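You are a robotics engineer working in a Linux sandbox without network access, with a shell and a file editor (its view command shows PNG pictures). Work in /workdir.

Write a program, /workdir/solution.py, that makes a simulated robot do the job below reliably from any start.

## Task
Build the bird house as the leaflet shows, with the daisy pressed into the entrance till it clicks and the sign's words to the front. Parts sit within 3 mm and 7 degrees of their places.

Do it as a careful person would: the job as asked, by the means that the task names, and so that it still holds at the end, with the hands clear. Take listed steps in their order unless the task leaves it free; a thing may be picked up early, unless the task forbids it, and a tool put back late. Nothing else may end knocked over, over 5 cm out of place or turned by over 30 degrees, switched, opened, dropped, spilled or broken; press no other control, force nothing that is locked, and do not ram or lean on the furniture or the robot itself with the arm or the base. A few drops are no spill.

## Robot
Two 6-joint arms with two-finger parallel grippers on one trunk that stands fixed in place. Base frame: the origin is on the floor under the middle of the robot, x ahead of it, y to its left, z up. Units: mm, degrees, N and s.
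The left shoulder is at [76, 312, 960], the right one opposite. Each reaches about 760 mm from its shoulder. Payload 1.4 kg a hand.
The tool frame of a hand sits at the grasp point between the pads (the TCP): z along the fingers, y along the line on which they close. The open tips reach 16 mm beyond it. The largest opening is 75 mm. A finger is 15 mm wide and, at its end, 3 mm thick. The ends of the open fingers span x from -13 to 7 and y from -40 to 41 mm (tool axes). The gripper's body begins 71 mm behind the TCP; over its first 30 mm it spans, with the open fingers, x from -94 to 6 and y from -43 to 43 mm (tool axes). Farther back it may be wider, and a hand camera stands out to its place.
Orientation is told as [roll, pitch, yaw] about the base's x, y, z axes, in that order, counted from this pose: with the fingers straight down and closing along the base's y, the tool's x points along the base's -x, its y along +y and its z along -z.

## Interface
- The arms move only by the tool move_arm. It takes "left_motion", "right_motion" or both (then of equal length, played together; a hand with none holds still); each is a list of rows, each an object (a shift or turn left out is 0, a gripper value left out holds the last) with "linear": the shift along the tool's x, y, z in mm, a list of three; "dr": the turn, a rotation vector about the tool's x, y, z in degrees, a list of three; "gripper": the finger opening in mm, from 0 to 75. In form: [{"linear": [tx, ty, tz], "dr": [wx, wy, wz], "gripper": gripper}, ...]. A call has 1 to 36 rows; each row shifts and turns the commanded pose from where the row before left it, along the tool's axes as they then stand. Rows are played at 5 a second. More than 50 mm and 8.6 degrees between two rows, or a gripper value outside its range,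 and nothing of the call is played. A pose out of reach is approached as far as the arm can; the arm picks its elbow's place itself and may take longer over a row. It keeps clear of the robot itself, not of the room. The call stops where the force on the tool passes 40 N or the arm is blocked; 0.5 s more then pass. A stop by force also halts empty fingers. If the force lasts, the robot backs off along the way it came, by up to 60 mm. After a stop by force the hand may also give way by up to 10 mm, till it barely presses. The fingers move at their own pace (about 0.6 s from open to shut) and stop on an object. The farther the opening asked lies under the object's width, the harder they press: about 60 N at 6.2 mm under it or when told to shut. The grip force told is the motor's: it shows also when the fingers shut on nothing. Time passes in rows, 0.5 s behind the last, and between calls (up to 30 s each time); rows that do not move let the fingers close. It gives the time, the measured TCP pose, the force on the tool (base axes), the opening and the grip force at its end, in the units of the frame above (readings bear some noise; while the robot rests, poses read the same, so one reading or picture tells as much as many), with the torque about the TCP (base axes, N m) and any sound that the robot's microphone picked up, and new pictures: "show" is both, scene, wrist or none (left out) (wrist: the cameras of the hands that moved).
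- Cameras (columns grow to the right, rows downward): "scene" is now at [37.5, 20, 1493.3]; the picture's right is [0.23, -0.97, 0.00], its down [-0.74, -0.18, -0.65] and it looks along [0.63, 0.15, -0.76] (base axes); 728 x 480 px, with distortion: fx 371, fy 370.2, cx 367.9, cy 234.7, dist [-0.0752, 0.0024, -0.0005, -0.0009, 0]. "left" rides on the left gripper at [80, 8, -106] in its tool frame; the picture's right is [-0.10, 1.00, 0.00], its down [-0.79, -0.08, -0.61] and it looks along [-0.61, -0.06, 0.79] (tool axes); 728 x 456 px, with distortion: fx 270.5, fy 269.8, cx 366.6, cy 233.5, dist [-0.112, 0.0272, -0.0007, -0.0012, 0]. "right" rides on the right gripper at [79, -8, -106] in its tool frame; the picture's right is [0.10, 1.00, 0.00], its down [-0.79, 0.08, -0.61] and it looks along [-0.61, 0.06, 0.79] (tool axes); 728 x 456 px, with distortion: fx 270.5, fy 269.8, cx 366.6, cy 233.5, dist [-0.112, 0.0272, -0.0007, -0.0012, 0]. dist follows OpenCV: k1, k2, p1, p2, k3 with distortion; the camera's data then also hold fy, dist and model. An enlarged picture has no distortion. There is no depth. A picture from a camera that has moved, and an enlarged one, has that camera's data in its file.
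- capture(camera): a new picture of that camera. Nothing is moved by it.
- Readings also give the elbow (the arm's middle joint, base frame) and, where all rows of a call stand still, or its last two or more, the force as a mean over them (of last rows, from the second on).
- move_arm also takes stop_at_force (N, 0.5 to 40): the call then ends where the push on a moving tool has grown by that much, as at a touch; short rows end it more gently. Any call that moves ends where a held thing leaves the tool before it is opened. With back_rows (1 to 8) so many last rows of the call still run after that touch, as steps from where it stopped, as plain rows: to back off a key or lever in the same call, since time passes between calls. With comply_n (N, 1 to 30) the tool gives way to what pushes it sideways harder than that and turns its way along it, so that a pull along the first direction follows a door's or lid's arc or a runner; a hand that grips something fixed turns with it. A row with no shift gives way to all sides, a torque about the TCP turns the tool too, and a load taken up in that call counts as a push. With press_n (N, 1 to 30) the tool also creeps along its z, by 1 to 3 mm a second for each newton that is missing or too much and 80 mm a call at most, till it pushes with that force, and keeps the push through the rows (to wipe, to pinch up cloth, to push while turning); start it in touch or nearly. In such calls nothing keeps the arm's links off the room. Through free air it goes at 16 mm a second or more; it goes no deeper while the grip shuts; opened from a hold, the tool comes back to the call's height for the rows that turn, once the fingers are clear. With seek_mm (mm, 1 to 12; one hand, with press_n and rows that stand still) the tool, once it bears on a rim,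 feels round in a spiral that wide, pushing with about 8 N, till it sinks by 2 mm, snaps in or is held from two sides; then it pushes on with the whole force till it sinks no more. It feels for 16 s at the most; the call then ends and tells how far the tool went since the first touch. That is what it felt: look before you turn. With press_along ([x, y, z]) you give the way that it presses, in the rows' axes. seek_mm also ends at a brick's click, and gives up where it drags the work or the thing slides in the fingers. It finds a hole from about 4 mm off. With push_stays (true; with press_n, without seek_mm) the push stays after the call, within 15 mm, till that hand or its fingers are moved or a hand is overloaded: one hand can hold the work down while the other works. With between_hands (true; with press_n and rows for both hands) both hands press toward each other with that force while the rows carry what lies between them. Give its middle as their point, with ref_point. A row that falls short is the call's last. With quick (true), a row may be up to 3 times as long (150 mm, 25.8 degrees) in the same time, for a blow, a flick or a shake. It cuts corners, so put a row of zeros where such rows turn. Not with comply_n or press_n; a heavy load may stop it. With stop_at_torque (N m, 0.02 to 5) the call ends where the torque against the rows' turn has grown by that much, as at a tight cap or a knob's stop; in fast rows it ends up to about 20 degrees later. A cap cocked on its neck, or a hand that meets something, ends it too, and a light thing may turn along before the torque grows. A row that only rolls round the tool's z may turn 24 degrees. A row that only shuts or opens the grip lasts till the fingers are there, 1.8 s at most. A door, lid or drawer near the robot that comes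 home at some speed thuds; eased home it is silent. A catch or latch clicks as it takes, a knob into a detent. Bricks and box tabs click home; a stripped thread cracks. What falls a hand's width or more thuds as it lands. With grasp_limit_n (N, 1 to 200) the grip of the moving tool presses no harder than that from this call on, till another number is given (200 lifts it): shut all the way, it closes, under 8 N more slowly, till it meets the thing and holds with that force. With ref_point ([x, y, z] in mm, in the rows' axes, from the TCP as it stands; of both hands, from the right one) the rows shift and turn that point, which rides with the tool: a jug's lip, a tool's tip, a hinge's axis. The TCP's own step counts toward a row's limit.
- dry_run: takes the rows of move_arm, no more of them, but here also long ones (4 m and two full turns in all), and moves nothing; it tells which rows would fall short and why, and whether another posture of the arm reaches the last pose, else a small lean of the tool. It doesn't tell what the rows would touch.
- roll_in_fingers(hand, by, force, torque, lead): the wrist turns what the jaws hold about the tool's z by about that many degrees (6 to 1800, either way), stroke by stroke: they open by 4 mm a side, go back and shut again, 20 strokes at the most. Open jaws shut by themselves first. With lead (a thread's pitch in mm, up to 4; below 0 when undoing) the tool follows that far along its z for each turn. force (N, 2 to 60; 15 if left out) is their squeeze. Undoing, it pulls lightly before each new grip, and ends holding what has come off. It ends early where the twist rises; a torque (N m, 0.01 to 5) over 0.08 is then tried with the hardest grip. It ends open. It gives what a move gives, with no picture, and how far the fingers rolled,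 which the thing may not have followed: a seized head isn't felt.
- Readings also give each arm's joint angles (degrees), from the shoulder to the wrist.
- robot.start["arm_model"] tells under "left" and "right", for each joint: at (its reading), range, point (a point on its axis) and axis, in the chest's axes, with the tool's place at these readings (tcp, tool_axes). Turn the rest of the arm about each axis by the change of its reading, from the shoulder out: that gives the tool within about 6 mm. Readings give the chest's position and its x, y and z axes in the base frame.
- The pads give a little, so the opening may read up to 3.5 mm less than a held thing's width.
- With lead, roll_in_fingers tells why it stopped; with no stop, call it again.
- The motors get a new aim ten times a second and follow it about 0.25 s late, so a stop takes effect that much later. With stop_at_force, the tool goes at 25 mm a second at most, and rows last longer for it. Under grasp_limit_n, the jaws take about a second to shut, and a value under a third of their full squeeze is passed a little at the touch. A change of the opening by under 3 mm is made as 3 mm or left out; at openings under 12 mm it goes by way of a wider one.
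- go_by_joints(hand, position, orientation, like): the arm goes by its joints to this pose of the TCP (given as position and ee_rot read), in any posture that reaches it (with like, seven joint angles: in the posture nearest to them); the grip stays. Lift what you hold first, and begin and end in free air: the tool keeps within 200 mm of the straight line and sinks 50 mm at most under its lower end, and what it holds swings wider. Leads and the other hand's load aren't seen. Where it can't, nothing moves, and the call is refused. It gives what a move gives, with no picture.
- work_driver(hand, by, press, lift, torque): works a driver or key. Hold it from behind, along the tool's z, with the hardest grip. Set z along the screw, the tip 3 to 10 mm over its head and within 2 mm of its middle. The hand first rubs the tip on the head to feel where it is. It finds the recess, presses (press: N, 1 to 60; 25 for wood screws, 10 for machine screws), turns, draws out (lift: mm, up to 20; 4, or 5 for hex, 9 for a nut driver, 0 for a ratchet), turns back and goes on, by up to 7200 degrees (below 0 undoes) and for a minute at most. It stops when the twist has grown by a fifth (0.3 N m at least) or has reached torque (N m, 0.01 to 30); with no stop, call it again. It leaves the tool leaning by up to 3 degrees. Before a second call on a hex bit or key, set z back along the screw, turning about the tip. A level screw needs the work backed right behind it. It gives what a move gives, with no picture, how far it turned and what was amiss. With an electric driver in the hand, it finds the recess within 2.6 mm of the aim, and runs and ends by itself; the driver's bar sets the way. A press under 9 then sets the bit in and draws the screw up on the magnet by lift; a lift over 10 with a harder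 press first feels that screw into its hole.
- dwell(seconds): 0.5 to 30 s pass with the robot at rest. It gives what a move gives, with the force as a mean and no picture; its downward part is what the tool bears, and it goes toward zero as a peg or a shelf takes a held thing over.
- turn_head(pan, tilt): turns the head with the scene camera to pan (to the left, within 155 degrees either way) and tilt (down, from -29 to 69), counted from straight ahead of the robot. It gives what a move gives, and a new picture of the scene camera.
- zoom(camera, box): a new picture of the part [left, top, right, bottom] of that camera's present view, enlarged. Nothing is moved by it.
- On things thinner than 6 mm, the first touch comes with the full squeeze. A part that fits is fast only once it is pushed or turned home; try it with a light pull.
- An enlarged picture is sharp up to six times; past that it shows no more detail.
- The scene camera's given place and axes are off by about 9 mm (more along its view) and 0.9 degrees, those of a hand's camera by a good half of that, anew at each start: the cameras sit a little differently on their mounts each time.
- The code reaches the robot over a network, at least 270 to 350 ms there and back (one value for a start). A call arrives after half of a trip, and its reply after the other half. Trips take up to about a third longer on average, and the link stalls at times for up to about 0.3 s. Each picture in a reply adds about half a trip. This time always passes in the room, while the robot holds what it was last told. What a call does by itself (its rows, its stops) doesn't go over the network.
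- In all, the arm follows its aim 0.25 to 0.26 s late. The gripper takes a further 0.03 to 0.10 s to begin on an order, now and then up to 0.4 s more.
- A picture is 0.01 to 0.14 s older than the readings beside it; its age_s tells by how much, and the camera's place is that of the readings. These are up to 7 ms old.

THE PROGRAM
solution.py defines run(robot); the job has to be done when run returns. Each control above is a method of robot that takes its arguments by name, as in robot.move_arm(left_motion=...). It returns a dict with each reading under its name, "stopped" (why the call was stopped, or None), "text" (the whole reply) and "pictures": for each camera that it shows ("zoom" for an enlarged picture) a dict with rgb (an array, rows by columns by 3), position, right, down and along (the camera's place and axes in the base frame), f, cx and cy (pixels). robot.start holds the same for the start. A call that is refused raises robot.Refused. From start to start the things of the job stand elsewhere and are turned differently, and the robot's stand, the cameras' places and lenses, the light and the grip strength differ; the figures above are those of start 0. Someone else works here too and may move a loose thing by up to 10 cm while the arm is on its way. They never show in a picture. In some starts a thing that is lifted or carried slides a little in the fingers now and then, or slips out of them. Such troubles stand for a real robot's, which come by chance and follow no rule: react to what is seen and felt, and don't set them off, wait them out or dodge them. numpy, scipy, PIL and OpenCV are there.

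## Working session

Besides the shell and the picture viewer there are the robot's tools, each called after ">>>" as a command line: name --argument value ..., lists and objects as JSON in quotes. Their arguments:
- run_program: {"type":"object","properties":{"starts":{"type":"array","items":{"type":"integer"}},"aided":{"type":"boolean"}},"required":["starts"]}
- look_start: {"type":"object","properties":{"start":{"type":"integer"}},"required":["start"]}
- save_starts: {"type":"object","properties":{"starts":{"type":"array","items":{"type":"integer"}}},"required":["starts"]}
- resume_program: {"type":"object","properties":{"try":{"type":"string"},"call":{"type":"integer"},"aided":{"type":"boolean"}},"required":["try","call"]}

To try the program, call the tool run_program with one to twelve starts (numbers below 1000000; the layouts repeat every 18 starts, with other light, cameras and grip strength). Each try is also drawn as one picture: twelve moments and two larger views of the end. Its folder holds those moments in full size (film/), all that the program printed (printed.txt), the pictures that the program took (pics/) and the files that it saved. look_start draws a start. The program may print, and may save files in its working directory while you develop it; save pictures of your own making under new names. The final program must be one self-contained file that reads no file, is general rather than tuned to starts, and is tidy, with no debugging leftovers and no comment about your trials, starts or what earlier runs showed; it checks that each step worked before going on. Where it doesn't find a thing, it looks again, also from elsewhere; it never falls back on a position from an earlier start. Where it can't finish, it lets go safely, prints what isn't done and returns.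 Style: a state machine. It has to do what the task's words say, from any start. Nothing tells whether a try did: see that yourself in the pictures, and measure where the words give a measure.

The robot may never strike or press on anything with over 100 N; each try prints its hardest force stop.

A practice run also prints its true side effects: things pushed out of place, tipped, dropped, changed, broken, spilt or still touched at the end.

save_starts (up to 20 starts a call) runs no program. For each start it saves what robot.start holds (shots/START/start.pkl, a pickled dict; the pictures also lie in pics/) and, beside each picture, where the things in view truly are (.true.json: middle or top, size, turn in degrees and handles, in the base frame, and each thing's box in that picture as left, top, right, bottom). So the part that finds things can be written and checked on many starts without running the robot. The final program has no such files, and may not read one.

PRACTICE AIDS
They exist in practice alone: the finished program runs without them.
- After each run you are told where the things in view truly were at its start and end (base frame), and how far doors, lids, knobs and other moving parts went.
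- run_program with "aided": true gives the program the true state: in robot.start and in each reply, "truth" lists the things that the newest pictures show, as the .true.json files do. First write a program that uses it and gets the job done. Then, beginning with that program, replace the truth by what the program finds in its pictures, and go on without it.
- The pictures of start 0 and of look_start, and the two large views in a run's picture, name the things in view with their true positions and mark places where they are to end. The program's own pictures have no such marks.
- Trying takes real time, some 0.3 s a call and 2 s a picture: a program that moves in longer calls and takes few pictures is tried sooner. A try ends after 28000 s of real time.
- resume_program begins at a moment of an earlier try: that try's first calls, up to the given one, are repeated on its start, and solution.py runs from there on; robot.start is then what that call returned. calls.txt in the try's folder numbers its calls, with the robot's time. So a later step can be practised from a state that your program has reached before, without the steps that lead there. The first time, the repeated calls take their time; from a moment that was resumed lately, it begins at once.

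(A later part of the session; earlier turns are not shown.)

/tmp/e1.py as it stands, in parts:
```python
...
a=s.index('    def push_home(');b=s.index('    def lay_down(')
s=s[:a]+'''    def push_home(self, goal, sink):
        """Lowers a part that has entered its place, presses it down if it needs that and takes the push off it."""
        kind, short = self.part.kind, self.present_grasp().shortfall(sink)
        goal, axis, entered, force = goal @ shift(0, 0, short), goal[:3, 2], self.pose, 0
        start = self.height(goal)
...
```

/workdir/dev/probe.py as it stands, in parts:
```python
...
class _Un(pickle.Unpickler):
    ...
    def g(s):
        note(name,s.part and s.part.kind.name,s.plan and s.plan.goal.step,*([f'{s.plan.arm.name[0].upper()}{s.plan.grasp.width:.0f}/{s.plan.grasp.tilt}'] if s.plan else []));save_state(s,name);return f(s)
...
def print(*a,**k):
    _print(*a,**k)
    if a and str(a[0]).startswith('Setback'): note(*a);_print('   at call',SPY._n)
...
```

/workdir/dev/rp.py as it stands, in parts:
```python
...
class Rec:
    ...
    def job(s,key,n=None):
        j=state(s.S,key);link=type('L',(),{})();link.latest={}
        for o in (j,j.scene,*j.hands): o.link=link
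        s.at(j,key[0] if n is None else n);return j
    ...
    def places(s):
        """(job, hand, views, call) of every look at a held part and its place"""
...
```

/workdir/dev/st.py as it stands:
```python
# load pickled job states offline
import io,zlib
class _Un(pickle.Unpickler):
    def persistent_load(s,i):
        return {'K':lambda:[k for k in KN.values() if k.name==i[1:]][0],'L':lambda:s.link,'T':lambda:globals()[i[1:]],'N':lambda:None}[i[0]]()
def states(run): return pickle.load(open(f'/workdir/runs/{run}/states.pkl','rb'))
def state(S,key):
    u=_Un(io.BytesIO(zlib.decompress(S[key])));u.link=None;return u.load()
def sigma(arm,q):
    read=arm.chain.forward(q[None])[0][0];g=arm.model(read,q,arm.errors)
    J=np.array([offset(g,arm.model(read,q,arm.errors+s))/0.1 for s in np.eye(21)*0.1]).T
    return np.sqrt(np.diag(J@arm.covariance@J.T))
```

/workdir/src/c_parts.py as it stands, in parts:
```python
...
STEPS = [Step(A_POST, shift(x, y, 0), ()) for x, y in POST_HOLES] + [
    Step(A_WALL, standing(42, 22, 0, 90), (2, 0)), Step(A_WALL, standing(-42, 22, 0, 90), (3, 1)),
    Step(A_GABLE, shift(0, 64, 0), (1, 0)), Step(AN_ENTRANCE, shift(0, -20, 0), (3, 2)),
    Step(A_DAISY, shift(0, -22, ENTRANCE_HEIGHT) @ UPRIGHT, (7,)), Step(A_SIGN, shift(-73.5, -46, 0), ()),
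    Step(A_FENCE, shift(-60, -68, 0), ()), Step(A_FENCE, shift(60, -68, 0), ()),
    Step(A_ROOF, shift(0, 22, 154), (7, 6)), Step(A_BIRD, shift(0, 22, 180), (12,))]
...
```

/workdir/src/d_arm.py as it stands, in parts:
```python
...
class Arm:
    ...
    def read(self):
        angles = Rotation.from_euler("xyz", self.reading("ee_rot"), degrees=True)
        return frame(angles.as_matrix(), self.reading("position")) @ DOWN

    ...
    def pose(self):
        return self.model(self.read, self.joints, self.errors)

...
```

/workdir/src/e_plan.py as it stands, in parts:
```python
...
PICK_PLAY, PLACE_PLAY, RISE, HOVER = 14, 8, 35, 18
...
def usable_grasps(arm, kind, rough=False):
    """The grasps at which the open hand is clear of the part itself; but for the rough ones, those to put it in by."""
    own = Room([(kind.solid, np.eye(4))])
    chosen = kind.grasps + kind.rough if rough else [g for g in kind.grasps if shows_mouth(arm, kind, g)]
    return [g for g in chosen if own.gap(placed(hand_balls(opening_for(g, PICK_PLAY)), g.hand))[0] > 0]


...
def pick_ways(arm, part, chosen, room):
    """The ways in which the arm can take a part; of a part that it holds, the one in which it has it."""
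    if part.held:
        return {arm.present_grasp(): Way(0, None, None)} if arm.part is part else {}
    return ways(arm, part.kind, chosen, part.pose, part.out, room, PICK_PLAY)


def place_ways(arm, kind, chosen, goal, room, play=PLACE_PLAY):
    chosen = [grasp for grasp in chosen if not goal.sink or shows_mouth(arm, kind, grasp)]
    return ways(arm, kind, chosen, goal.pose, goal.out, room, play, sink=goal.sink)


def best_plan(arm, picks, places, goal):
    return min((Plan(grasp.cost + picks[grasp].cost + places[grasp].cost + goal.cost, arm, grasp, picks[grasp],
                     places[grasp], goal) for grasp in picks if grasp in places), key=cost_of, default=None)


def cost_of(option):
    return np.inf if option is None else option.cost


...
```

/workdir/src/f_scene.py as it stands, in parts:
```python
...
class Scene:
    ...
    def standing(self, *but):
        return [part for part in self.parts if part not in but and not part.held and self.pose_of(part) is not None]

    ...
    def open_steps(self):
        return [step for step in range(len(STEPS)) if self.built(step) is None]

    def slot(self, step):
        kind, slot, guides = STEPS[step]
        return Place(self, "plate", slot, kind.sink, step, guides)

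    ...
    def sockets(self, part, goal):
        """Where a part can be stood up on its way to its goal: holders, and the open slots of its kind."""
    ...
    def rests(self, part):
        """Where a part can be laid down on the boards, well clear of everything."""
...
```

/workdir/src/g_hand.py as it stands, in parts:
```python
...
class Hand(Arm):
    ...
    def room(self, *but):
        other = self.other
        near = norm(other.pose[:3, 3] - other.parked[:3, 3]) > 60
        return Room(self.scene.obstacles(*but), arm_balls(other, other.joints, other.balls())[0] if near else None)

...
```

```bash
cd /workdir; cat dev/t58.py; cat dev/rp.py; cat dev/ex_drop.py; cat mk.sh; cat dry.sh; ls runs | tail -30
```

```text
exec(open('/workdir/dev/rp.py').read())
import time
for run in sys.argv[1:]:
    R=Rec(run);key=[k for k in R.keys if k[1]=='choose'][-1];j=R.job(key);sc=j.scene;j.fruitless=0
    step=sc.open_steps()[0];kind=STEPS[step].kind;t=time.time()
    for p in [p for p in sc.standing() if p.kind is kind and p.step is None]:
        print(run,kind.name,[(arm.name,[(g.width,g.tilt,round(g.hand[2,3]),round(w.cost,1)) for g,w in pick_ways(arm,p,usable_grasps(arm,kind,True),arm.room(p)).items()][:8]) for arm in j.hands])
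    try:
        print('  ',j.choose().__name__,end=' ');p=j.plan
        if p: print(round(p.cost,1),p.arm.name,p.grasp.width,p.grasp.tilt,p.goal.base,p.goal.pose[:3,3].round(),p.goal.pose[:3,2].round(1),p.goal.sink,round(time.time()-t))
    except Trouble as e: print('  ',e,round(time.time()-t))
# replay harness: job states with the recorded pictures and readings
exec(open('/workdir/dev/dv.py').read());exec(open('/workdir/dev/probe.py').read().split('_locate=')[0]);exec(open('/workdir/dev/st.py').read())
class Rec:
    def __init__(s,run):
        s.run=run;s.S,s.PL=states(run);s.lines={}
        s.notes={};n=0
        for l in open(f'/workdir/runs/{run}/spy.txt'):
            if l.startswith('#'): s.notes.setdefault(n,[]).append(l[1:].strip())
            else: n=int(l.split()[0]);s.lines[n]=l
        fs=sorted(glob.glob(f'/workdir/runs/{run}/pics/*.png'),key=lambda p:int(p.split('/')[-1].split('_')[0]));fs=[f for f in fs if '/000_' not in f]
        ns=[n for n,l in s.lines.items() if l.split()[1] in ('capture','zoom','turn_head')]
        s.files=dict(zip(ns,fs[len(fs)-len(ns):]));s.keys=list(s.S)
    def job(s,key,n=None):
        j=state(s.S,key);link=type('L',(),{})();link.latest={}
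        for o in (j,j.scene,*j.hands): o.link=link
        s.at(j,key[0] if n is None else n);return j
    def at(s,j,n):
        for h in j.hands:
            ps=[p for p in s.PL if p[1]==h.name and p[0]<=n]
            if not ps:
                if f'{h.name}_position' not in j.link.latest:
                    T=h.chain.forward(h.parking)[0][0]
                    j.link.latest.update({f'{h.name}_position':T[:3,3],f'{h.name}_ee_rot':Rotation.from_matrix((T@DOWN)[:3,:3]).as_euler('xyz',degrees=True),f'{h.name}_joint angles':np.insert(h.parking[0],2,0),f'{h.name}_finger_gap':75})
                continue
            p=ps[-1];gap=float(re.search(r'gap=([\d.]+)',s.lines[p[0]]).group(1))
            j.link.latest.update({f'{h.name}_position':p[3][:3,3],f'{h.name}_ee_rot':Rotation.from_matrix((p[3]@DOWN)[:3,:3]).as_euler('xyz',degrees=True),f'{h.name}_joint angles':np.insert(p[4],2,0),f'{h.name}_finger_gap':gap})
    def view(s,hand,n):
        v=load(s.files[n]);v.pose=hand.pose@hand.mount;v.call=n;return v
    def places(s):
        """(job, hand, views, call) of every look at a held part and its place"""
        for k,key in enumerate(s.keys):
            if key[1] in('carry','insert'):
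                end=s.keys[k+1][0] if k+1<len(s.keys) else 10**6
                ns=[n for n in range(key[0]+1,min(end,max(s.lines))+1) if n in s.files and n+1 in s.files and n-1 not in s.files]
                if ns: j=s.job(key)
                for n in ns:
                    s.at(j,n);h=j.plan.arm
                    yield j,h,[s.view(h,n),s.view(h,n+1)],n+1
RUNS=['028_start21','028_start25','028_start4','028_start44','028_start6','029_start11','029_start12','029_start21','029_start25','029_start4','029_start5']
def inspections(R):
    """(job before the survey with its new bases, the house's view, call)"""
    L=pickle.load(open(f'/workdir/runs/{R.run}/log.pkl','rb'))
    for k,key in enumerate(R.keys[:-1]):
        if key[1]=='survey' and R.keys[k+1][1]=='choose':
            j=R.job(key);after=state(R.S,R.keys[k+1])
            if not any(p.step is not None for p in j.scene.parts): continue
            j.scene.bases=after.scene.bases
            for p,q in zip(j.scene.parts,after.scene.parts):
                if p.step is None: p.pose,p.step,p.seat=q.pose,q.step,q.seat
            es=[e for e in L if key[0]<e[0]<=R.keys[k+1][0] and e[6] is not None]
            if es:
                v=load(R.files[es[0][2][0][0]]);v.pose=es[0][2][0][1];yield j,v,es[0][0]

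# dev only: lets parts fall during a carry
import random
DROP={'armed':None,'done':set(),'rng':None,'steps':None}
DROP_STEPS=None
_carry=Hand.carry
def _carry_drop(s,plan):
    if DROP['rng'] is None:
        DROP['rng']=rng=random.Random(int(abs(sum(s.link.robot.start['left_joint angles'])*1000)+abs(s.link.robot.start['right_position'][0]*10)))
        DROP['steps']=set(DROP_STEPS or [rng.choice([0,1,2,3]),rng.choice([4,5,6,7]),rng.choice([8,9]),rng.choice([10,11,13])])
    step=plan.goal.step
    if step in DROP['steps'] and step not in DROP['done']:
        DROP['done'].add(step);DROP['armed']=DROP['rng'].choice([1,2,3,4,5,6,9])
    try: return _carry(s,plan)
    finally: DROP['armed']=None
Hand.carry=_carry_drop
_play2=Arm.play
def _play_drop(s,steps,*a,**k):
    n,DROP['armed']=DROP['armed'],None
    if n is None: return _play2(s,steps,*a,**k)
    _play2(s,steps[:n],*a,**k);note('DROP',s.part.kind.name,n,'at',(s.pose@s.hold)[:3,3].round())
    _play2(s,[s.aim]*2,min(75,s.gap+14));_play2(s,[s.aim],0);s.aim=s.read
    return False
Arm.play=_play_drop
PATIENCE=14
#!/bin/bash
# dev build: [-r run call] [experiment files]   (-r embeds the job's state at that call, for resume_program)
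cd /workdir; : > /tmp/resume.py
if [ "$1" = -r ]; then python - $2 $3 > /tmp/resume.py <<'P'
import sys,pickle,base64
S=pickle.load(open(f'runs/{sys.argv[1]}/states.pkl','rb'))[0];k=[k for k in S if k[0]==int(sys.argv[2])][0]
print(f'CALL0={k[0]}\nRESUME=({k[1]!r},{base64.b64encode(S[k])!r})');print(k,file=sys.stderr)
P
shift 3; fi
cat src/*.py dev/probe.py /tmp/resume.py "$@" dev/spy.py > solution.py; python -m py_compile solution.py
cd /workdir; export OMP_NUM_THREADS=1
a=();b=();n=0;for i in "$@"; do if ((n++%2)); then a+=($i); else b+=($i); fi; done
python dev/dry.py ${a[@]} > /tmp/a0 2>&1 & python dev/dry.py ${b[@]} > /tmp/a1 2>&1; wait; cat /tmp/a0 /tmp/a1
031_start9
032_start108
032_start109
032_start110
032_start111
032_start116
032_start119
032_start121
032_start14
033_start121
034_start112
034_start113
034_start114
034_start115
034_start117
034_start118
034_start120
034_start122
034_start123
034_start124
034_start125
034_start126
035_start0
035_start10
035_start13
035_start16
035_start17
035_start2
035_start5
035_start9
```

```bash
cd /workdir; cat src/d_arm.py
```

```text
# ---------------------------------------------------------------- arms

JOINTS = [0, 1, 3, 4, 5, 6]
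STIFFNESS = np.array([80, 80, 80, 15, 10, 10])  # N m per radian
FINEST = 5.0  # pixels per mm, beyond which no picture is enlarged
STAND_CORNER = np.array([142, 423, 894])
BODY_BALLS = np.array([(x, y, z, 11) for x in np.linspace(-87, -1, 6) for y in np.linspace(-36, 36, 5)
                       for z in (-68, -94)]
                      + [(-44, 0, -120, 50), (-44, 0, -160, 55), (90, 0, -118, 28), (60, 0, -122, 16),
                         (30, 0, -125, 16)])


def placed(balls, poses):
    """Balls (x, y, z, radius) at each of several poses."""
    poses = np.array(poses).reshape(-1, 4, 4)
    centres = balls[:, :3] @ poses[:, :3, :3].swapaxes(1, 2) + poses[:, None, :3, 3]
    return np.concatenate([centres, np.broadcast_to(balls[:, 3:], centres.shape[:2] + (1,))], 2)


def with_forearm(balls, tools, points):
    """A hand's balls and those of its forearm, for tool poses and the joints' points that go with them."""
    share = np.linspace(0, 1, 5)[:, None]
    forearm = points[:, 2:3] * (1 - share) + points[:, 3:4] * share
    return np.concatenate([placed(balls, tools), np.concatenate([forearm, np.full((len(tools), 5, 1), 52)], 2)], 1)


class Chain:
    """The joints of one arm."""

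    def __init__(self, model, chest):
        self.rest = np.array(model["at"])[JOINTS]
        self.range = np.array(model["range"])[JOINTS]
        self.points = np.array(model["point"])[JOINTS] + chest
        self.axes = unit(np.array(model["axis"])[JOINTS])
        self.tool = frame(Rotation.from_matrix(np.array(model["tool_axes"]).T).as_matrix(), model["tcp"] + chest)
        self.skews = np.array([np.cross(np.eye(3), axis) for axis in self.axes])
        self.squares = self.skews @ self.skews

    def forward(self, joints):
        """Tool poses, and the joints' points and axes, for rows of joint angles."""
        angles = np.radians(joints - self.rest)[..., None, None]
        turns = np.eye(3) + np.sin(angles) * self.skews + (1 - np.cos(angles)) * self.squares
        links = np.tile(np.eye(4), (len(joints), 6, 1, 1))
        links[..., :3, :3] = turns
        links[..., :3, 3] = self.points - np.einsum("njab,jb->nja", turns, self.points)
        for k in range(1, 6):
            links[:, k] = links[:, k - 1] @ links[:, k]
        points = np.einsum("njab,jb->nja", links[..., :3, :3], self.points) + links[..., :3, 3]
        return links[:, 5] @ self.tool, points, np.einsum("njab,jb->nja", links[..., :3, :3], self.axes)

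    def solve(self, poses):
        """Joint angles for tool poses, and how far each misses its pose."""
        poses = np.array(poses).reshape(-1, 4, 4)
        side = self.axes[0, 2]
        away = poses[:, :3, 3] - self.points[0]
        heading = np.degrees(np.arctan2(away[:, 1], away[:, 0]))
        twist = wrap(np.degrees(np.arctan2(-poses[:, 0, 1], poses[:, 1, 1])) - heading)
        joints = np.tile([0.0, 50.0, 75.0, 35.0, 90.0, 0.0], (len(poses), 1))
        joints[:, 0], joints[:, 5] = side * heading, -side * twist
        for _ in range(16):
            tools, points, axes = self.forward(joints)
            miss = np.c_[poses[:, :3, 3] - tools[:, :3, 3],
                         200 * Rotation.from_matrix(poses[:, :3, :3] @ tools[:, :3, :3].swapaxes(1, 2)).as_rotvec()]
            if norm(miss).max() < 0.05:
                break
            slopes = np.concatenate([np.cross(axes, tools[:, None, :3, 3] - points), 200 * axes], 2)
            step = np.degrees(np.linalg.solve(slopes @ slopes.swapaxes(1, 2) + 40 * np.eye(6),
                                              slopes @ miss[..., None]))[..., 0]
            joints += step * np.minimum(1, 25 / (np.abs(step).max(1, keepdims=True) + 1e-9))
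        return joints, norm(miss)

    def ends(self, joints):
        """The upper ends of the joints' ways; the wrist's comes earlier the farther the upper arm leans out."""
        return self.range[:, 1] - joints[..., 1:2].clip(0) * (0, 0, 0, 0.19, 0, 0)

    def room(self, joints):
        """What is left to the ends of the joints' ways, to the stretched arm and to the robot's own stand."""
        balls = with_forearm(BODY_BALLS, *self.forward(joints)[:2])
        to_stand = norm((np.abs(balls[..., :3]) - STAND_CORNER).clip(0)) - balls[..., 3] - 10
        return np.c_[joints - self.range[:, 0], self.ends(joints) - joints, (joints[:, 2] - 15) / 2, to_stand].min(1)

    def raised(self, joints, lift, fold=0):
        """A higher posture, and with fold one that is nearer to the shoulder."""
        joints = joints + (0, -lift - fold, fold, lift, 0, 0)
        return joints.clip(self.range[:, 0] + 5, self.ends(joints) - 5)


SIDEWAYS = frame(np.array([Y, Z, X]).T)
FINGER_FACE = np.array([(0.6, 14.7), (2.55, 14.7), (7.7, -12.7), (22.15, -46.5), (0.6, -46.5)])
FINGER_MARKS = {side: Shape([], [mark(FINGER_FACE * (side, 1), 6.0, SIDEWAYS)], 1.0) for side in (-1, 1)}
FINGER_PROFILE = np.array([(-0.7, 17), (3.5, 17), (9, -12), (24.5, -47), (26, -62), (1, -62)])
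FINGER_BLADE = np.array([(7, 17), (-7, 17), (-52, -33), (-88, -55), (-88, -62), (7, -62)])
FINGERS = {side: Shape([Prism(FINGER_PROFILE * (side, 1), -6, 7, SIDEWAYS), slab(FINGER_BLADE, 4, 1.5 * side)], (), 50)
           for side in (-1, 1)}
PALM = Shape([block(102, 90, -90, -59, -43)], (), 50)


def finger_rim(points):
    return (points[:, 2] > -45) & ((np.abs(points[:, 1]) > 1) | (points[:, 2] > 14.6))


class Arm:
    """One arm with its hand and camera. It learns where the hand truly is from what that camera sees.

    The unknowns are six joint offsets, six joint gains, a shift of the shoulder and a shift and turn of the tool.
    """

    SPREAD = np.r_[1.3, 1, 1, 3, 3, 3, [0.5] * 6, 12, 12, 4, [2.5] * 3, [0.4] * 3]
    NOISE = np.r_[[0.9] * 3, [0.18] * 3]

    def __init__(self, link, name):
        start = link.robot.start
        self.link, self.name, self.side = link, name, 1 if name == "left" else -1
        self.chain = Chain(start["arm_model"][name], np.array(start["chest position"]))
        self.shoulder = self.chain.points[0]
        self.lens = View(start["pictures"][name])
        self.mount = inv(self.read) @ self.lens.pose
        self.errors, self.covariance = np.zeros(len(self.SPREAD)), np.diag(self.SPREAD ** 2)
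        self.aim = self.read

    def reading(self, key):
        return self.link.latest[f"{self.name}_{key}"]

    @property
    def read(self):
        angles = Rotation.from_euler("xyz", self.reading("ee_rot"), degrees=True)
        return frame(angles.as_matrix(), self.reading("position")) @ DOWN

    @property
    def joints(self):
        return np.array(self.reading("joint angles"))[JOINTS]

    @property
    def gap(self):
        return self.reading("finger_gap")

    @property
    def force(self):
        return np.array(self.reading("force"))

    @property
    def pose(self):
        return self.model(self.read, self.joints, self.errors)

    @property
    def lag(self):
        """Where the aim lies, seen from the hand."""
        return inv(self.read) @ self.aim

    def bent(self, joints, errors):
        return joints + errors[:6] + errors[6:12] * (joints - (0, 40, 70, 50, 90, 0)) / 50

    def model(self, read, joints, errors):
        plain, true = self.chain.forward(np.array([joints, self.bent(joints, errors)]))[0]
        return shift(errors[12:15]) @ true @ inv(plain) @ read @ nudge(errors[15:])

    def forward(self, joints):
        """True tool poses, and the joints' points and axes, for rows of joint readings."""
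        tools, points, axes = self.chain.forward(self.bent(joints, self.errors))
        return shift(self.errors[12:15]) @ tools @ nudge(self.errors[15:]), points + self.errors[12:15], axes

    def solve(self, goals):
        """Joint readings for true poses, and for each the room that the arm has left there."""
        joints, miss = self.chain.solve(shift(-self.errors[12:15]) @ np.array(goals) @ inv(nudge(self.errors[15:])))
        joints = 2 * joints - self.bent(joints, self.errors)
        return joints, np.where(miss < 1, self.chain.room(joints), -20 - miss)

    def reads_for(self, goals):
        """The readings at which the hand is truly at the goals."""
        joints = self.solve(goals)[0]
        return [read @ inv(self.model(read, q, self.errors)) @ goal
                for goal, q, read in zip(goals, joints, self.chain.forward(joints)[0])]

    def strain(self, force, point=None):
        """The lead of the aim at which the soft joints exert a force (through a point) and no twist."""
        joints = self.joints
        tools, points, axes = self.forward(joints[None])
        levers = ((tools[0, :3, 3] if point is None else point) - points[0]) / 1000
        bend = np.degrees(np.cross(axes[0], levers) @ force / STIFFNESS)
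        here, there = self.chain.forward(np.array([joints, joints + bend]))[0]
        return inv(here) @ there

    def learn(self, pose, doubt=1.0):
        """Takes in that the hand has been seen at this pose; the doubt scales the noise of that sighting."""
        read, joints = self.read, self.joints
        for _ in range(2):
            guess = self.model(read, joints, self.errors)
            slopes = np.array([offset(guess, self.model(read, joints, self.errors + step)) / 0.1
                               for step in np.eye(len(self.errors)) * 0.1]).T
            spread = slopes @ self.covariance @ slopes.T + np.diag(2 * (doubt * self.NOISE) ** 2)
            gain = self.covariance @ slopes.T @ np.linalg.inv(spread)
            self.errors = self.errors + gain @ offset(guess, pose)
            self.covariance = self.covariance - gain @ slopes @ self.covariance
        self.covariance += np.diag((0.02 * self.SPREAD) ** 2)

    def cover(self, pose=np.eye(4)):
        """What of the hand may hide things from its camera."""
        return [(FINGERS[s], pose @ shift(0, s * self.gap / 2, 0)) for s in (-1, 1)] + [(PALM, pose)]

    def sees(self, pose, points):
        """Which points lie in the camera's view while the hand is at a pose."""
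        return self.lens.inside(self.lens.pixels(apply(inv(pose @ self.mount), points)), 14)

    def picture(self, points=None, margin=12):
        """A picture, placed in the tool's frame; enlarged so that it holds the points (in that frame) if given."""
        if points is None:
            view = self.link.capture(self.name)
        else:
            view = self.link.enlarge(self.name, self.lens, apply(inv(self.mount), points), margin)
        view.pose = self.mount
        return view

    def calibrate(self):
        """Finds where the camera sits on the hand, from the outline of the fingers at two openings."""
        items, given = [], self.mount
        for opening in (20, 75):
            self.grip(opening)
            view = self.picture([(6, y, z) for y in (-45, 45) for z in (16, -30)])
            items += [(view, FINGER_MARKS[s], lambda v, at=shift(0, s * self.gap / 2, 0):
                       given @ inv(nudge(v)) @ inv(given) @ at, (), finger_rim) for s in (-1, 1)]
        fit = Fit(items, [5, 5, 8, 0.4, 0.4, 0.4])
        fit.search(grid((11, 0.6), (11, 0.6), (18, 1.5), None, None, None), 2.4).refine((12, 8, 5, 3, 2, 2))
        if fit.support > 0.5:
            self.mount = given @ nudge(fit.value)
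        return fit.support > 0.5

    def rows(self, reads, speed):
        """Rows that take the aim through poses, starting and ending gently."""
        poses = [self.aim] + list(reads)
        lengths = [max(norm(d[:3]) / speed, norm(d[3:]) / min(7.5, speed / 3.5), 1e-6)
                   for d in map(offset, poses[:-1], poses[1:])]
        counts = np.maximum(1, np.ceil(lengths)).astype(int)
        steps = []
        for k, count in enumerate(counts):
            marks = list(np.arange(1, count + 1) / count)
            if k == 0 and lengths[k] > 0.9:
                marks.insert(0, 0.35 / count)
            if k == len(counts) - 1 and lengths[k] > 0.9:
                marks.insert(-1, 1 - 0.3 / count)
            steps += [between(poses[k], poses[k + 1], share) for share in marks]
        return steps

    def motion(self, steps):
        return [{"linear": d[:3].tolist(), "dr": d[3:].tolist()} for d in map(offset, [self.aim] + steps, steps)]

    def play(self, steps, opening=None, **options):
        """Takes the aim through these poses, one to a row where it can. Tells whether nothing stopped it."""
        steps = [between(a, b, (k + 1) / count) for a, b in zip([self.aim] + steps, steps)
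                 for count in [1 + int(max(norm(offset(a, b).reshape(2, 3)) / (48, 8.3)))] for k in range(count)]
        for first in range(0, len(steps), 36):
            part = steps[first:first + 36]
            rows = self.motion(part)
            if opening is not None:
                rows[0]["gripper"] = float(opening)
            reply = self.link.call("move_arm", **{f"{self.name}_motion": rows}, **options)
            cut = reply["stopped"] is not None or "out of reach" in reply["text"]
            self.aim = self.read if cut else part[-1]
            if cut:
                return False
        return True

    def grip(self, opening, **options):
        self.play([self.aim], opening, **options)

    def go(self, *goals, speed=30, lag=np.eye(4), **options):
        """Moves through true poses, allowing for a lag."""
        return self.play(self.rows([read @ lag for read in self.reads_for(goals)], speed), **options)

    def settle(self, goal, within=1.0):
        """Corrects the aim until the hand is at the goal, but does not force it there. Gives what it misses by."""
        wanted, first = self.reads_for([goal])[0], self.aim
        for _ in range(5):
            miss = offset(self.read, wanted)
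            aim = self.aim @ nudge(miss * (1.0 if norm(miss[:3]) > 3 else 0.75))
            if norm(miss.reshape(2, 3)).max() < within or norm((aim - first)[:3, 3]) > 9:
                break
            self.play(self.rows([aim], 10))
        return norm((self.read - wanted)[:3, 3])


class Link:
    """The line to the robot; it keeps the latest readings."""

    def __init__(self, robot):
        self.robot, self.latest = robot, dict(robot.start)

    def call(self, control, **arguments):
        try:
            reply = getattr(self.robot, control)(**arguments)
        except self.robot.Refused as refusal:
            raise Trouble(f"the robot refused a call ({refusal})") from refusal
        if "left_position" in reply:
            self.latest = reply
        return reply

    def capture(self, camera):
        return View(self.call("capture", camera=camera)["pictures"][camera])

    def enlarge(self, camera, lens, points, margin):
        """An enlarged picture that holds the points, which are given in the camera's axes."""
        pixels = lens.pixels(points)
        size = np.array([lens.width, lens.height])
        low, high = (pixels.min(0) - margin).clip(0, size), (pixels.max(0) + margin).clip(0, size)
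        finest = lens.focal[0] / max(np.median(points[:, 2]), 100) / FINEST
        half = size * max(((high - low) / size).max(), 1 / 6, finest) / 2
        if half[0] > 0.42 * size[0]:
            return self.capture(camera)
        middle = ((low + high) / 2).clip(half, size - half)
        box = [int(round(v)) for v in (*(middle - half), *(middle + half))]
        return View(self.call("zoom", camera=camera, box=box)["pictures"]["zoom"])
```

```bash
cd /workdir; cat > dev/t59.py <<'E'
exec(open('/workdir/dev/rp.py').read())
import time
for run in sys.argv[1:]:
    R=Rec(run);key=[k for k in R.keys if k[1]=='choose'][-1];j=R.job(key);sc=j.scene;j.fruitless=0
    step=sc.open_steps()[0];kind=STEPS[step].kind;goal=sc.slot(step)
    for part in [p for p in sc.standing() if p.kind is kind and p.step is None]:
        print(run,kind.name,part.pose[:3,3].round(),part.pose[:3,2].round(2),part.pose[:3,1].round(2),'plate',sc.bases['plate'][:2,3].round())
        arms=j.hands;room=arms[0].room(part);stops=sc.sockets(part,goal)+sc.rests(part)
        at=lambda place,play:{arm:place_ways(arm,kind,usable_grasps(arm,kind),place,room,play) for arm in arms}
        leg=lambda picks,places,end:min((best_plan(arm,picks[arm],places[arm],end) for arm in arms),key=cost_of)
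        picks={arm:pick_ways(arm,part,usable_grasps(arm,kind,True),room) for arm in arms}
        print('  picks',{a.name:[(g.width,g.tilt,round(g.hand[2,3])) for g in v] for a,v in picks.items()})
        ag=at(goal,PLACE_PLAY);print('  goal',{a.name:len(v) for a,v in ag.items()})
        ats=[at(s,PICK_PLAY) for s in stops]
        on=[cost_of(leg(f,ag,goal)) for f in ats]
        for s,f,o in zip(stops,ats,on):
            first=cost_of(leg(picks,{arm:place_ways(arm,kind,picks[arm],s,room) for arm in arms},s))
            sec=min([cost_of(leg(f,other,st))+c for st,other,c in zip(stops,ats,on) if c<np.inf],default=np.inf)
            print('   ',s.base,s.sink,s.pose[:3,3].round(),s.pose[:3,2].round(1),'first',round(first,1),'grasps',[len(v) for v in f.values()],'onward',round(o,1),'second',round(sec,1))
E
python dev/t59.py 035_start16 035_start17 035_start13
```

```text
035_start16 entrance gable [550. 129. 758.] [0.07 1.   0.  ] [-0.  0. -1.] plate [462. -23.]
  picks {'left': [(71, 110, 79), (71, 100, 81), (71, 90, 80), (71, -90, 94), (71, -80, 93), (71, -70, 95), (71, -60, 98), (71, -50, 100), (71, -40, 102), (71, 120, 90), (71, 110, 93), (71, 100, 95), (71, 90, 94), (71, -90, 108), (71, -80, 107)], 'right': []}
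  goal {'left': 8, 'right': 10}
    left 20 [506. 161. 756.] [0. 0. 1.] first inf grasps [30, 1] onward 2.3 second 4.9
    left 20 [506. 161. 756.] [0. 0. 1.] first inf grasps [30, 1] onward inf second inf
    left 0 [457. 264. 758.] [-0.1 -1.   0. ] first inf grasps [2, 0] onward inf second inf
    left 0 [449. 124. 758.] [0.1 1.  0. ] first inf grasps [7, 0] onward inf second inf
    left 0 [449. 124. 758.] [0.1 1.  0. ] first 12.0 grasps [7, 0] onward inf second inf
    left 0 [457. 264. 758.] [-0.1 -1.   0. ] first 12.4 grasps [2, 0] onward inf second inf
035_start17 side wall [423. 243. 758.] [-1.    0.01  0.  ] [ 0. -0.  1.] plate [417.  39.]
  picks {'left': [(71, -50, 16), (71, -60, 28), (71, -50, 30), (71, -70, 39), (71, -60, 42), (71, -50, 44), (71, -80, 51), (71, -70, 53), (71, -60, 98), (71, -50, 100), (71, -40, 102)], 'right': []}
  goal {'left': 24, 'right': 13}
    left 20 [354. 260. 756.] [0. 0. 1.] first inf grasps [61, 6] onward 2.2 second 4.8
    left 20 [353. 390. 756.] [0. 0. 1.] first inf grasps [61, 0] onward 2.2 second 4.8
    left 0 [409. 306. 758.] [ 0. -1.  0.] first inf grasps [0, 0] onward inf second inf
    left 0 [410. 206. 758.] [-0.  1.  0.] first inf grasps [0, 0] onward inf second inf
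    right 0 [ 354. -301.  758.] [ 0.1 -1.   0. ] first inf grasps [0, 1] onward 8.3 second 12.9
    right 0 [ 321. -319.  758.] [ 0.8 -0.6  0. ] first inf grasps [0, 0] onward inf second inf
    right 0 [ 365. -400.  758.] [-0.1  1.   0. ] first inf grasps [0, 4] onward inf second inf
    right 0 [ 399. -382.  758.] [-0.8  0.6  0. ] first inf grasps [0, 3] onward inf second inf
035_start13 post [414. 112. 766.] [-0.02  1.   -0.  ] [ 0.99  0.02 -0.1 ] plate [419. -26.]
  picks {'left': [(20, -100, 9), (20, -90, 8), (20, -100, 23), (20, -90, 8)], 'right': []}
  goal {'left': 10, 'right': 10}
    left 11 [267. 132. 768.] [0. 0. 1.] first inf grasps [27, 14] onward 0.7 second 3.4
    left 11 [268. 202. 768.] [0. 0. 1.] first inf grasps [27, 6] onward 0.7 second 3.4
    left 11 [268. 272. 768.] [0. 0. 1.] first inf grasps [23, 4] onward 0.8 second 3.5
    left 11 [269. 342. 768.] [0. 0. 1.] first inf grasps [25, 0] onward 0.8 second 3.4
    left 0 [428. 235. 766.] [-1.  0.  0.] first inf grasps [0, 0] onward inf second inf
    left 0 [413. 216. 766.] [-0. -1.  0.] first 13.5 grasps [4, 2] onward inf second 17.0
    left 0 [398. 236. 766.] [ 1. -0.  0.] first inf grasps [0, 0] onward inf second inf
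    left 0 [412. 116. 766.] [0. 1. 0.] first 13.4 grasps [8, 0] onward inf second 11.1
    right 0 [ 499. -299.  766.] [-1.  0.  0.] first inf grasps [0, 0] onward inf second inf
    right 0 [ 344. -369.  766.] [-0.7 -0.7  0. ] first inf grasps [0, 4] onward 5.0 second 7.7
    right 0 [ 309. -354.  766.] [-0. -1.  0.] first inf grasps [0, 1] onward 6.5 second 9.2
    right 0 [ 309. -334.  766.] [ 0.7 -0.7  0. ] first inf grasps [0, 0] onward inf second inf
    right 0 [ 399. -299.  766.] [ 1. -0.  0.] first inf grasps [0, 0] onward inf second inf
    right 0 [ 274. -440.  766.] [0.7 0.7 0. ] first inf grasps [0, 1] onward inf second inf
    right 0 [ 309. -419.  766.] [0. 1. 0.] first inf grasps [0, 4] onward inf second 19.4
    right 0 [ 379. -405.  766.] [-0.7  0.7  0. ] first inf grasps [0, 3] onward inf second 20.0
```

```bash
cd /workdir; grep -n "Setback" runs/034_start114/printed.txt runs/035_start16/printed.txt | head; grep -n -B12 -A6 "not where it was" runs/034_start114/spy.txt | cut -c1-200 | head -60; cat sp.sh st.sh
```

```text
runs/034_start114/printed.txt:1:Setback: the plate or board is not where it was.
runs/035_start16/printed.txt:1:Setback: the post has slipped from the fingers.
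runs/035_start16/printed.txt:3:Setback: the plate or board is not where it was.
runs/035_start16/printed.txt:5:Setback: the entrance gable has slipped from the fingers.
runs/035_start16/printed.txt:7:Setback: the entrance gable cannot be brought to its place.
runs/035_start16/printed.txt:9:Setback: the entrance gable cannot be brought to its place.
runs/035_start16/printed.txt:11:Setback: the entrance gable cannot be brought to its place.
runs/035_start16/printed.txt:13:Setback: the entrance gable cannot be brought to its place.
runs/035_start16/printed.txt:15:Setback: the entrance gable cannot be brought to its place.
runs/035_start16/printed.txt:17:Setback: the entrance gable cannot be brought to its place.
690-515 capture {'camera': 'right'}
691-516 zoom {'camera': 'right', 'box': [258, 50, 477, 187]}
692-#   mouth [[-0.7, 0.2, 2.5]] rot [ 0.7  0.3 -0.3] lag [-0.  -0.5  0.3]
693-517 move_arm {'right_motion': 4} t=962.1 p=[390.8, 112.5, 850.6] r=[2.3, -15.7, 92.9] f=[1.0, 2.4, -0.1] gap=5.1 g=53.8 stopped=None {}
694-#   lead -2.6 -> [-1.7  1.5  0.2  0.4  0.2  0.1]
695-518 move_arm {'right_motion': 20} t=967.0 p=[390.3, 112.1, 851.7] r=[2.2, -15.9, 92.9] f=[3.6, 4.3, 1.1] gap=5.1 g=54.1 stopped=None {}
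696-#   rub -5.5 -> [-1.5  1.   1.5  0.5  0.4  0. ]
697-#   felt [0.0,-0.0,0.2]
698-519 move_arm {'right_motion': 5} t=968.8 p=[390.1, 113.2, 871.5] r=[1.3, -16.8, 93.3] f=[-0.8, -1.9, 0.1] gap=5.1 g=54.4 stopped=None {}
699-520 move_arm {'right_motion': 4} t=970.4 p=[387.2, 109.4, 854.0] r=[2.8, -15.3, 92.9] f=[3.5, 5.0, 0.1] gap=5.1 g=54.2 stopped=None {}
700-521 capture {'camera': 'right'}
701-522 zoom {'camera': 'right', 'box': [256, 53, 472, 189]}
702:# Setback: the plate or board is not where it was.
703-# recover sign 9 R6/20
704-523 move_arm {'right_motion': 4} t=977.8 p=[389.0, 112.4, 857.7] r=[1.8, -16.4, 93.2] f=[-0.8, -1.1, -0.5] gap=5.1 g=53.8 stopped=None {}
705-524 move_arm {'right_motion': 5} t=979.8 p=[388.2, 110.6, 878.7] r=[1.4, -16.7, 93.3] f=[-1.2, -2.8, 1.1] gap=5.1 g=54.6 stopped=None {}
706-# survey sign 9 R6/20
707-525 move_arm {'right_motion': 36} t=988.9 p=[435.4, -415.2, 1033.5] r=[0.1, -18.1, 2.2] f=[4.9, -1.5, 2.1] gap=5.1 g=53.5 stopped=None {}
708-526 move_arm {'right_motion': 18} t=993.3 p=[191.8, -526.4, 1013.2] r=[1.1, -5.1, -54.7] f=[0.4, -1.6, 0.8] gap=5.1 g=54.4 stopped=None {}
#!/bin/bash
# sp.sh run from to : short spy log
awk -v a=${2:-0} -v b=${3:-99999} '$1!="#"{n=$1} n>=a && n<=b' runs/$1/spy.txt | grep -v -E "^[0-9]+ (capture|zoom)" | sed 's/stopped=None {}//; s/move_arm//; s/_motion//; s/ g=[0-9.]*//; s/[{}'"'"']//g; s/, / /g; s/  */ /g' | cut -c1-${4:-200}
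#!/bin/bash
# st.sh RUNPREFIX : states of each start in short
for d in runs/$1*; do echo "== $d: $(grep -E '^# (pick|turn_plate|set_right|Setback|search|stow|give_up|DROP)' $d/spy.txt | sed 's/# //; s/pick //; s/ None//; s/side //; s/ gable//' | tr '\n' ';')"; grep -o "^[0-9]* .*stopped=stopped[^{]*" $d/spy.txt | sed 's/ move_arm.*stopped=/ /'; grep "heard" $d/spy.txt | sed -E "s/^([0-9]+).*'heard': '([^']*)'.*/\1:\2/" | tr '\n' ' '; echo; done
```

```bash
cd /workdir; ./sp.sh 034_start114 495 560 170; grep -n -E "^(51[0-9]|52[0-4]) " runs/034_start114/vision.txt | cut -c1-200; python dev/show.py 034_start114 521 522
```

```text
495 right: 36 t=937.3 p=[391.0 107.8 937.0] r=[-1.2 -23.5 93.1] f=[-6.1 -6.8 -2.5] gap=5.1 
496 right: 3 t=938.7 p=[389.9 109.7 877.0] r=[2.5 -19.5 91.8] f=[-4.8 -6.4 -0.5] gap=5.1 
# mouth [[-0.8 0.2 30.0]] rot [-0.1 -0.3 -0.4] lag [ 1.7 -1.5 -1.7]
# insert sign 9 R6/20
499 right: 4 t=941.9 p=[388.6 107.6 864.8] r=[2.8 -19.9 92.1] f=[1.8 1.7 -0.1] gap=5.1 
500 right: 4 t=943.5 p=[389.2 107.3 855.8] r=[2.8 -19.9 92.1] f=[-0.5 -0.3 -0.4] gap=5.1 
# mouth [[-3.4 -2.3 5.5]] rot [-0.3 4.4 0. ] lag [ 0.1 -2. -2.1]
503 right: 6 t=947.3 p=[392.0 109.3 869.0] r=[1.9 -16.5 92.4] f=[1.0 1.1 0.3] gap=5.1 
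504 right: 4 t=948.9 p=[390.7 108.1 853.7] r=[2.5 -15.8 92.2] f=[-1.0 -0.9 -0.4] gap=5.1 
# mouth [[3.1 1.1 3.4]] rot [ 0. 0.3 -0.1] lag [-1.5 -2. -2.6]
507 right: 4 t=951.7 p=[391.0 109.8 870.3] r=[1.8 -16.6 92.5] f=[0.0 -1.3 0.2] gap=5.1 TEXT right hand out of reach approached as far as the arm can: row 4 (row 4: the ar
508 right: 4 t=952.7 p=[391.4 111.2 866.8] r=[1.7 -16.5 92.6] f=[-1.3 -1.5 0.5] gap=5.1 TEXT right hand out of reach approached as far as the arm can: row 1 (row 1: the a
509 right: 2 t=953.9 p=[389.8 110.6 850.8] r=[2.5 -15.2 92.5] f=[0.9 2.0 1.6] gap=5.1 
# mouth [[-0.7 2.2 1.2]] rot [ 0.1 -0.2 -0.2] lag [-2.4 -1.8 -2.4]
512 right: 4 t=956.5 p=[388.3 107.8 855.9] r=[2.5 -14.9 92.5] f=[-1.7 -2.4 1.6] gap=5.1 TEXT right hand out of reach approached as far as the arm can: row 3 (row 3: the a
513 right: 4 t=958.1 p=[388.8 111.1 854.6] r=[2.0 -15.7 92.6] f=[-0.1 0.2 -0.2] gap=5.1 
514 right: 2 t=959.3 p=[389.2 111.4 852.4] r=[2.0 -15.7 92.6] f=[-0.9 -2.1 0.0] gap=5.1 
# mouth [[-0.7 0.2 2.5]] rot [ 0.7 0.3 -0.3] lag [-0. -0.5 0.3]
517 right: 4 t=962.1 p=[390.8 112.5 850.6] r=[2.3 -15.7 92.9] f=[1.0 2.4 -0.1] gap=5.1 
# lead -2.6 -> [-1.7 1.5 0.2 0.4 0.2 0.1]
518 right: 20 t=967.0 p=[390.3 112.1 851.7] r=[2.2 -15.9 92.9] f=[3.6 4.3 1.1] gap=5.1 
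# rub -5.5 -> [-1.5 1. 1.5 0.5 0.4 0. ]
# felt [0.0,-0.0,0.2]
519 right: 5 t=968.8 p=[390.1 113.2 871.5] r=[1.3 -16.8 93.3] f=[-0.8 -1.9 0.1] gap=5.1 
520 right: 4 t=970.4 p=[387.2 109.4 854.0] r=[2.8 -15.3 92.9] f=[3.5 5.0 0.1] gap=5.1 
# Setback: the plate or board is not where it was.
# recover sign 9 R6/20
523 right: 4 t=977.8 p=[389.0 112.4 857.7] r=[1.8 -16.4 93.2] f=[-0.8 -1.1 -0.5] gap=5.1 
524 right: 5 t=979.8 p=[388.2 110.6 878.7] r=[1.4 -16.7 93.3] f=[-1.2 -2.8 1.1] gap=5.1 
# survey sign 9 R6/20
525 right: 36 t=988.9 p=[435.4 -415.2 1033.5] r=[0.1 -18.1 2.2] f=[4.9 -1.5 2.1] gap=5.1 
526 right: 18 t=993.3 p=[191.8 -526.4 1013.2] r=[1.1 -5.1 -54.7] f=[0.4 -1.6 0.8] gap=5.1 
527 turn_head pan: 0 tilt: 52 t=994.7 p=[191.5 -526.6 1013.1] r=[1.1 -5.1 -54.9] f=[0.7 0.1 -0.2] gap=5.1 
# choose sign None
# steady sign None R6/0.0
# carry sign None R6/0.0
530 right: 17 t=1003.5 p=[315.9 -398.8 895.5] r=[-2.4 -12.2 -87.8] f=[1.6 -1.7 0.3] gap=5.1 
# mouth [[3.0 -0.8 46.3]] rot [-0.4 -0.3 -0.3] lag [ 1.5 -0.2 1.8]
# insert sign None R6/0.0
533 right: 5 t=1007.0 p=[316.2 -400.7 868.9] r=[-2.6 -12.6 -87.9] f=[1.4 -0.1 0.4] gap=5.1 
534 right: 4 t=1008.6 p=[316.4 -400.6 858.7] r=[-2.6 -12.6 -87.8] f=[0.3 0.2 0.4] gap=5.1 
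# mouth [[0.9 -1.4 10.4]] rot [-0.3 -0.3 -0.1] lag [ 0.6 -1.1 1.4]
537 right: 2 t=1011.1 p=[314.0 -400.6 859.0] r=[-3.3 -12.7 -87.2] f=[0.4 0.2 0.6] gap=5.1 
538 right: 4 t=1012.7 p=[315.8 -401.5 852.2] r=[-2.7 -12.9 -87.3] f=[0.3 -0.4 2.0] gap=5.1 
# mouth [[-0.3 -0.5 4.2]] rot [-0.3 -0.1 0.5] lag [ 1.1 -1.5 1.6]
541 right: 4 t=1015.9 p=[316.1 -401.1 852.0] r=[-2.7 -13.1 -87.5] f=[-0.1 -0.4 8.0] gap=5.1 
# lead -2.6 -> [-0.2 -0.8 4. -0.3 0.1 0.3]
542 right: 20 t=1020.7 p=[316.5 -401.5 851.8] r=[-2.8 -13.4 -87.3] f=[0.5 0.8 9.8] gap=5.1 
# rub -5.5 -> [-0.9 -1.1 3.8 -0.2 0.4 0.4]
# felt [0.0,0.0,4.0]
543 right: 5 t=1022.5 p=[314.9 -400.0 863.3] r=[-3.7 -13.0 -87.2] f=[0.9 -0.5 -0.8] gap=5.1 
544 right: 4 t=1024.2 p=[314.6 -400.5 855.0] r=[-3.5 -13.1 -87.4] f=[0.0 0.6 1.5] gap=5.1 
# mouth [[0.4 2.0 6.6]] rot [0.5 0.4 0.4] lag [ 0.4 -0.5 1.1]
# felt [0.0,0.0,3.7]
# felt [0.0,0.0,3.7]
547 right: 4 t=1027.5 p=[315.1 -401.4 863.8] r=[-3.2 -12.9 -87.7] f=[0.5 -0.7 -1.6] gap=5.1 
548 right: 4 t=1029.1 p=[316.4 -402.2 855.6] r=[-2.9 -13.0 -87.9] f=[0.0 0.2 0.3] gap=5.1 
# mouth [[-1.0 -0.8 7.8]] rot [-0. -0. -0.] lag [ 1.2 -1.1 1.1]
# felt [-0.0,-0.0,4.3]
551 right: 4 t=1032.5 p=[314.9 -401.6 852.1] r=[-2.9 -13.0 -87.8] f=[0.4 -0.2 3.6] gap=5.1 
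# lead -2.6 -> [-0.4 0.7 0.1 -0. -0. 0.1]
552 right: 20 t=1037.3 p=[315.5 -401.1 851.9] r=[-2.9 -13.0 -87.7] f=[1.6 -0.3 8.7] gap=5.1 
# rub -5.5 -> [ 0.1 0.1 -0.1 -0. -0. 0.2]
# felt [2.4,0.1,4.3]
553 right: 5 t=1039.1 p=[314.0 -399.6 862.7] r=[-3.3 -12.8 -87.9] f=[-0.3 -0.3 -0.7] gap=5.1 
554 right: 4 t=1040.7 p=[315.6 -399.5 855.7] r=[-2.9 -13.0 -87.9] f=[1.7 -1.9 1.4] gap=5.1 
# mouth [[0.4 0.6 7.6]] rot [-0. 0.2 -0.3] lag [ 1.9 -1.2 1. ]
# felt [2.2,0.1,4.0]
557 right: 4 t=1044.0 p=[315.1 -398.1 849.2] r=[-2.8 -12.7 -88.0] f=[0.0 0.0 -0.5] gap=5.1 
# lead -2.6 -> [ 0.1 0.8 -2.8 -0.1 -0.1 -0.4]
558 right: 2 t=1045.3 p=[315.6 -398.6 847.1] r=[-2.8 -12.7 -88.0] f=[1.5 0.2 0.6] gap=5.1 
# lead -5.5 -> [-0.4 0.3 -5. -0.1 -0.1 -0.4]
559 right: 2 t=1046.5 p=[315.1 -398.6 840.8] r=[-2.8 -12.7 -88.0] f=[-0.5 -0.5 0.5] gap=5.1 
560 right: 2 t=1047.8 p=[315.4 -398.1 840.4] r=[-2.8 -12.7 -87.9] f=[0.2 0.5 6.2] gap=5.1 
309:511 sign sup=0.78 n=169 d=[ 0.02 -0.01 -0.05 -0.04 -0.06 -0.05] at=[383.9  91.8 777.3] yaw=-89.3 up=1.00
310:511 sign sup=0.78 n=169 d=[ 0.01 -0.01 -0.06 -0.04 -0.06 -0.04] at=[383.9  91.8 777.3] yaw=-89.3 up=1.00
311:511 plate sup=0.96 n=73 d=[ 1.87 -1.69 -1.09 -0.07 -0.06  0.11] at=[428.8  18.3 764.4] yaw=-89.1 up=1.00
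312:516 sign sup=0.78 n=172 d=[-0.02 -0.01 -0.09 -0.04 -0.07 -0.15] at=[383.8  93.2 779.4] yaw=-89.4 up=1.00
313:516 sign sup=0.78 n=172 d=[-0.02 -0.01 -0.1  -0.04 -0.06 -0.16] at=[383.8  93.2 779.4] yaw=-89.5 up=1.00
314:516 plate sup=0.97 n=74 d=[-1.51  1.99  0.54 -0.16  0.05  0.02] at=[430.8  19.8 765. ] yaw=-89.1 up=1.00
315:522 sign sup=0.81 n=174 d=[ 0.06 -0.03 -0.04 -0.07 -0.08  0.06] at=[381.   90.6 780.8] yaw=-88.7 up=1.00
316:522 sign sup=0.81 n=174 d=[ 0.06 -0.02 -0.03 -0.07 -0.08  0.05] at=[381.   90.6 780.8] yaw=-88.7 up=1.00
317:522 plate sup=0.27 n=86 d=[ 1.91 -6.65 -0.32  0.04 -0.01  0.85] at=[424.1  17.8 764.7] yaw=-88.3 up=1.00
318:522 plate sup=0.86 n=36 d=[-6.47  9.86 -1.77 -0.63 -0.58 -0.73] at=[420.9   6.8 754.7] yaw=-89.8 up=1.00
319:522 plate sup=0.49 n=69 d=[-0.36 -0.38 -0.89 -0.02 -0.03 -0.17] at=[420.5   7.2 753.8] yaw=-90.0 up=1.00
320:522 house sup=0.22 n=303 d=[ 0.21 -3.91 -0.72 -0.26  0.11  1.02] at=[426.8  19.5 764.3] yaw=-88.1 up=1.00
321:522 house sup=0.45 n=176 d=[-7.35 -6.43 -3.69  0.13 -0.39  0.99] at=[424.2   7.5 761.3] yaw=-88.1 up=1.00
322:522 house sup=0.61 n=182 d=[ 0.94 -3.51 -0.14  0.11  0.61 -0.99] at=[420.7   6.4 757.2] yaw=-89.1 up=1.00
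323:522 house sup=0.45 n=275 d=[ 0.05  0.13 -0.07  0.11 -0.07 -0.08] at=[420.8   6.3 757.1] yaw=-89.2 up=1.00
```

View /workdir/dev/v.png

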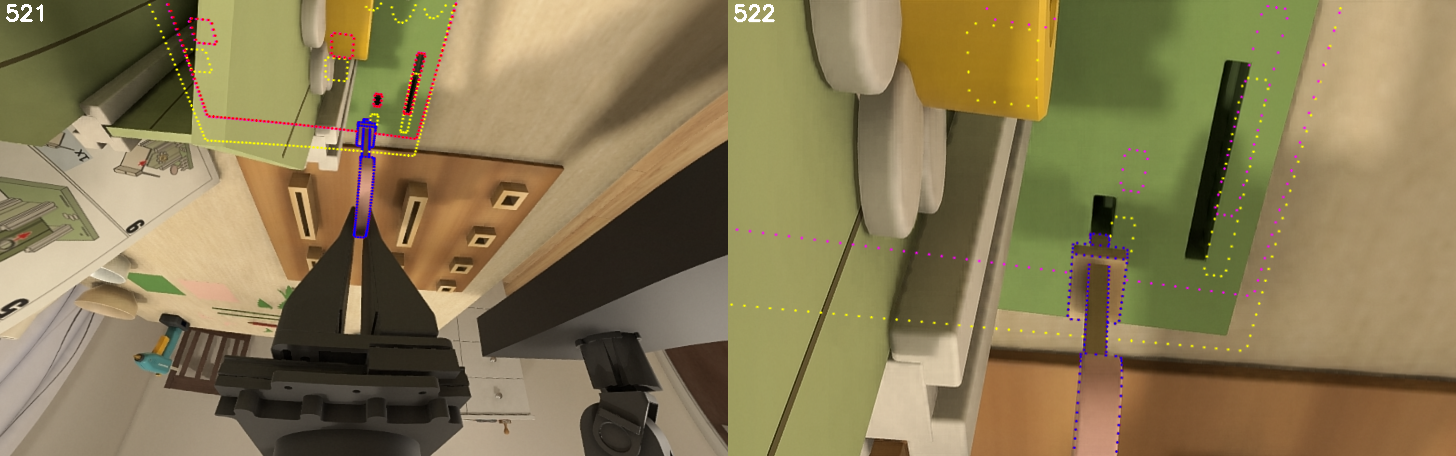

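```bash
cd /workdir; grep -h -o "TEXT.*" runs/03[245]*/spy.txt | sed -E 's/[0-9.]+/N/g' | sort | uniq -c | sort -rn | cut -c1-330 | head -20; grep -c "out of reach" runs/03[245]*/spy.txt; grep -E "^50[78] " runs/034_start114/spy.txt
```

```text
      3 TEXT right hand out of reach, approached as far as the arm can: row N (row N: the arm can't take that pose from this posture; short by N mm and N degrees)
runs/032_start108/spy.txt:0
runs/032_start109/spy.txt:0
runs/032_start110/spy.txt:0
runs/032_start111/spy.txt:0
runs/032_start116/spy.txt:0
runs/032_start119/spy.txt:0
runs/032_start121/spy.txt:0
runs/032_start14/spy.txt:0
runs/034_start112/spy.txt:0
runs/034_start113/spy.txt:0
runs/034_start114/spy.txt:3
runs/034_start115/spy.txt:0
runs/034_start117/spy.txt:0
runs/034_start118/spy.txt:0
runs/034_start120/spy.txt:0
runs/034_start122/spy.txt:0
runs/034_start123/spy.txt:0
runs/034_start124/spy.txt:0
runs/034_start125/spy.txt:0
runs/034_start126/spy.txt:0
runs/035_start0/spy.txt:0
runs/035_start10/spy.txt:0
runs/035_start13/spy.txt:0
runs/035_start16/spy.txt:0
runs/035_start17/spy.txt:0
runs/035_start2/spy.txt:0
runs/035_start5/spy.txt:0
runs/035_start9/spy.txt:0
507 move_arm {'right_motion': 4} t=951.7 p=[391.0, 109.8, 870.3] r=[1.8, -16.6, 92.5] f=[0.0, -1.3, 0.2] gap=5.1 g=54.0 stopped=None {} TEXT right hand out of reach, approached as far as the arm can: row 4 (row 4: the arm can't take that pose from this posture; short by 3.0 mm and 0.0 degrees)
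508 move_arm {'right_motion': 4} t=952.7 p=[391.4, 111.2, 866.8] r=[1.7, -16.5, 92.6] f=[-1.3, -1.5, 0.5] gap=5.1 g=53.4 stopped=None {} TEXT right hand out of reach, approached as far as the arm can: row 1 (row 1: the arm can't take that pose from this posture; short by 4.0 mm and 1.0 degrees)
```

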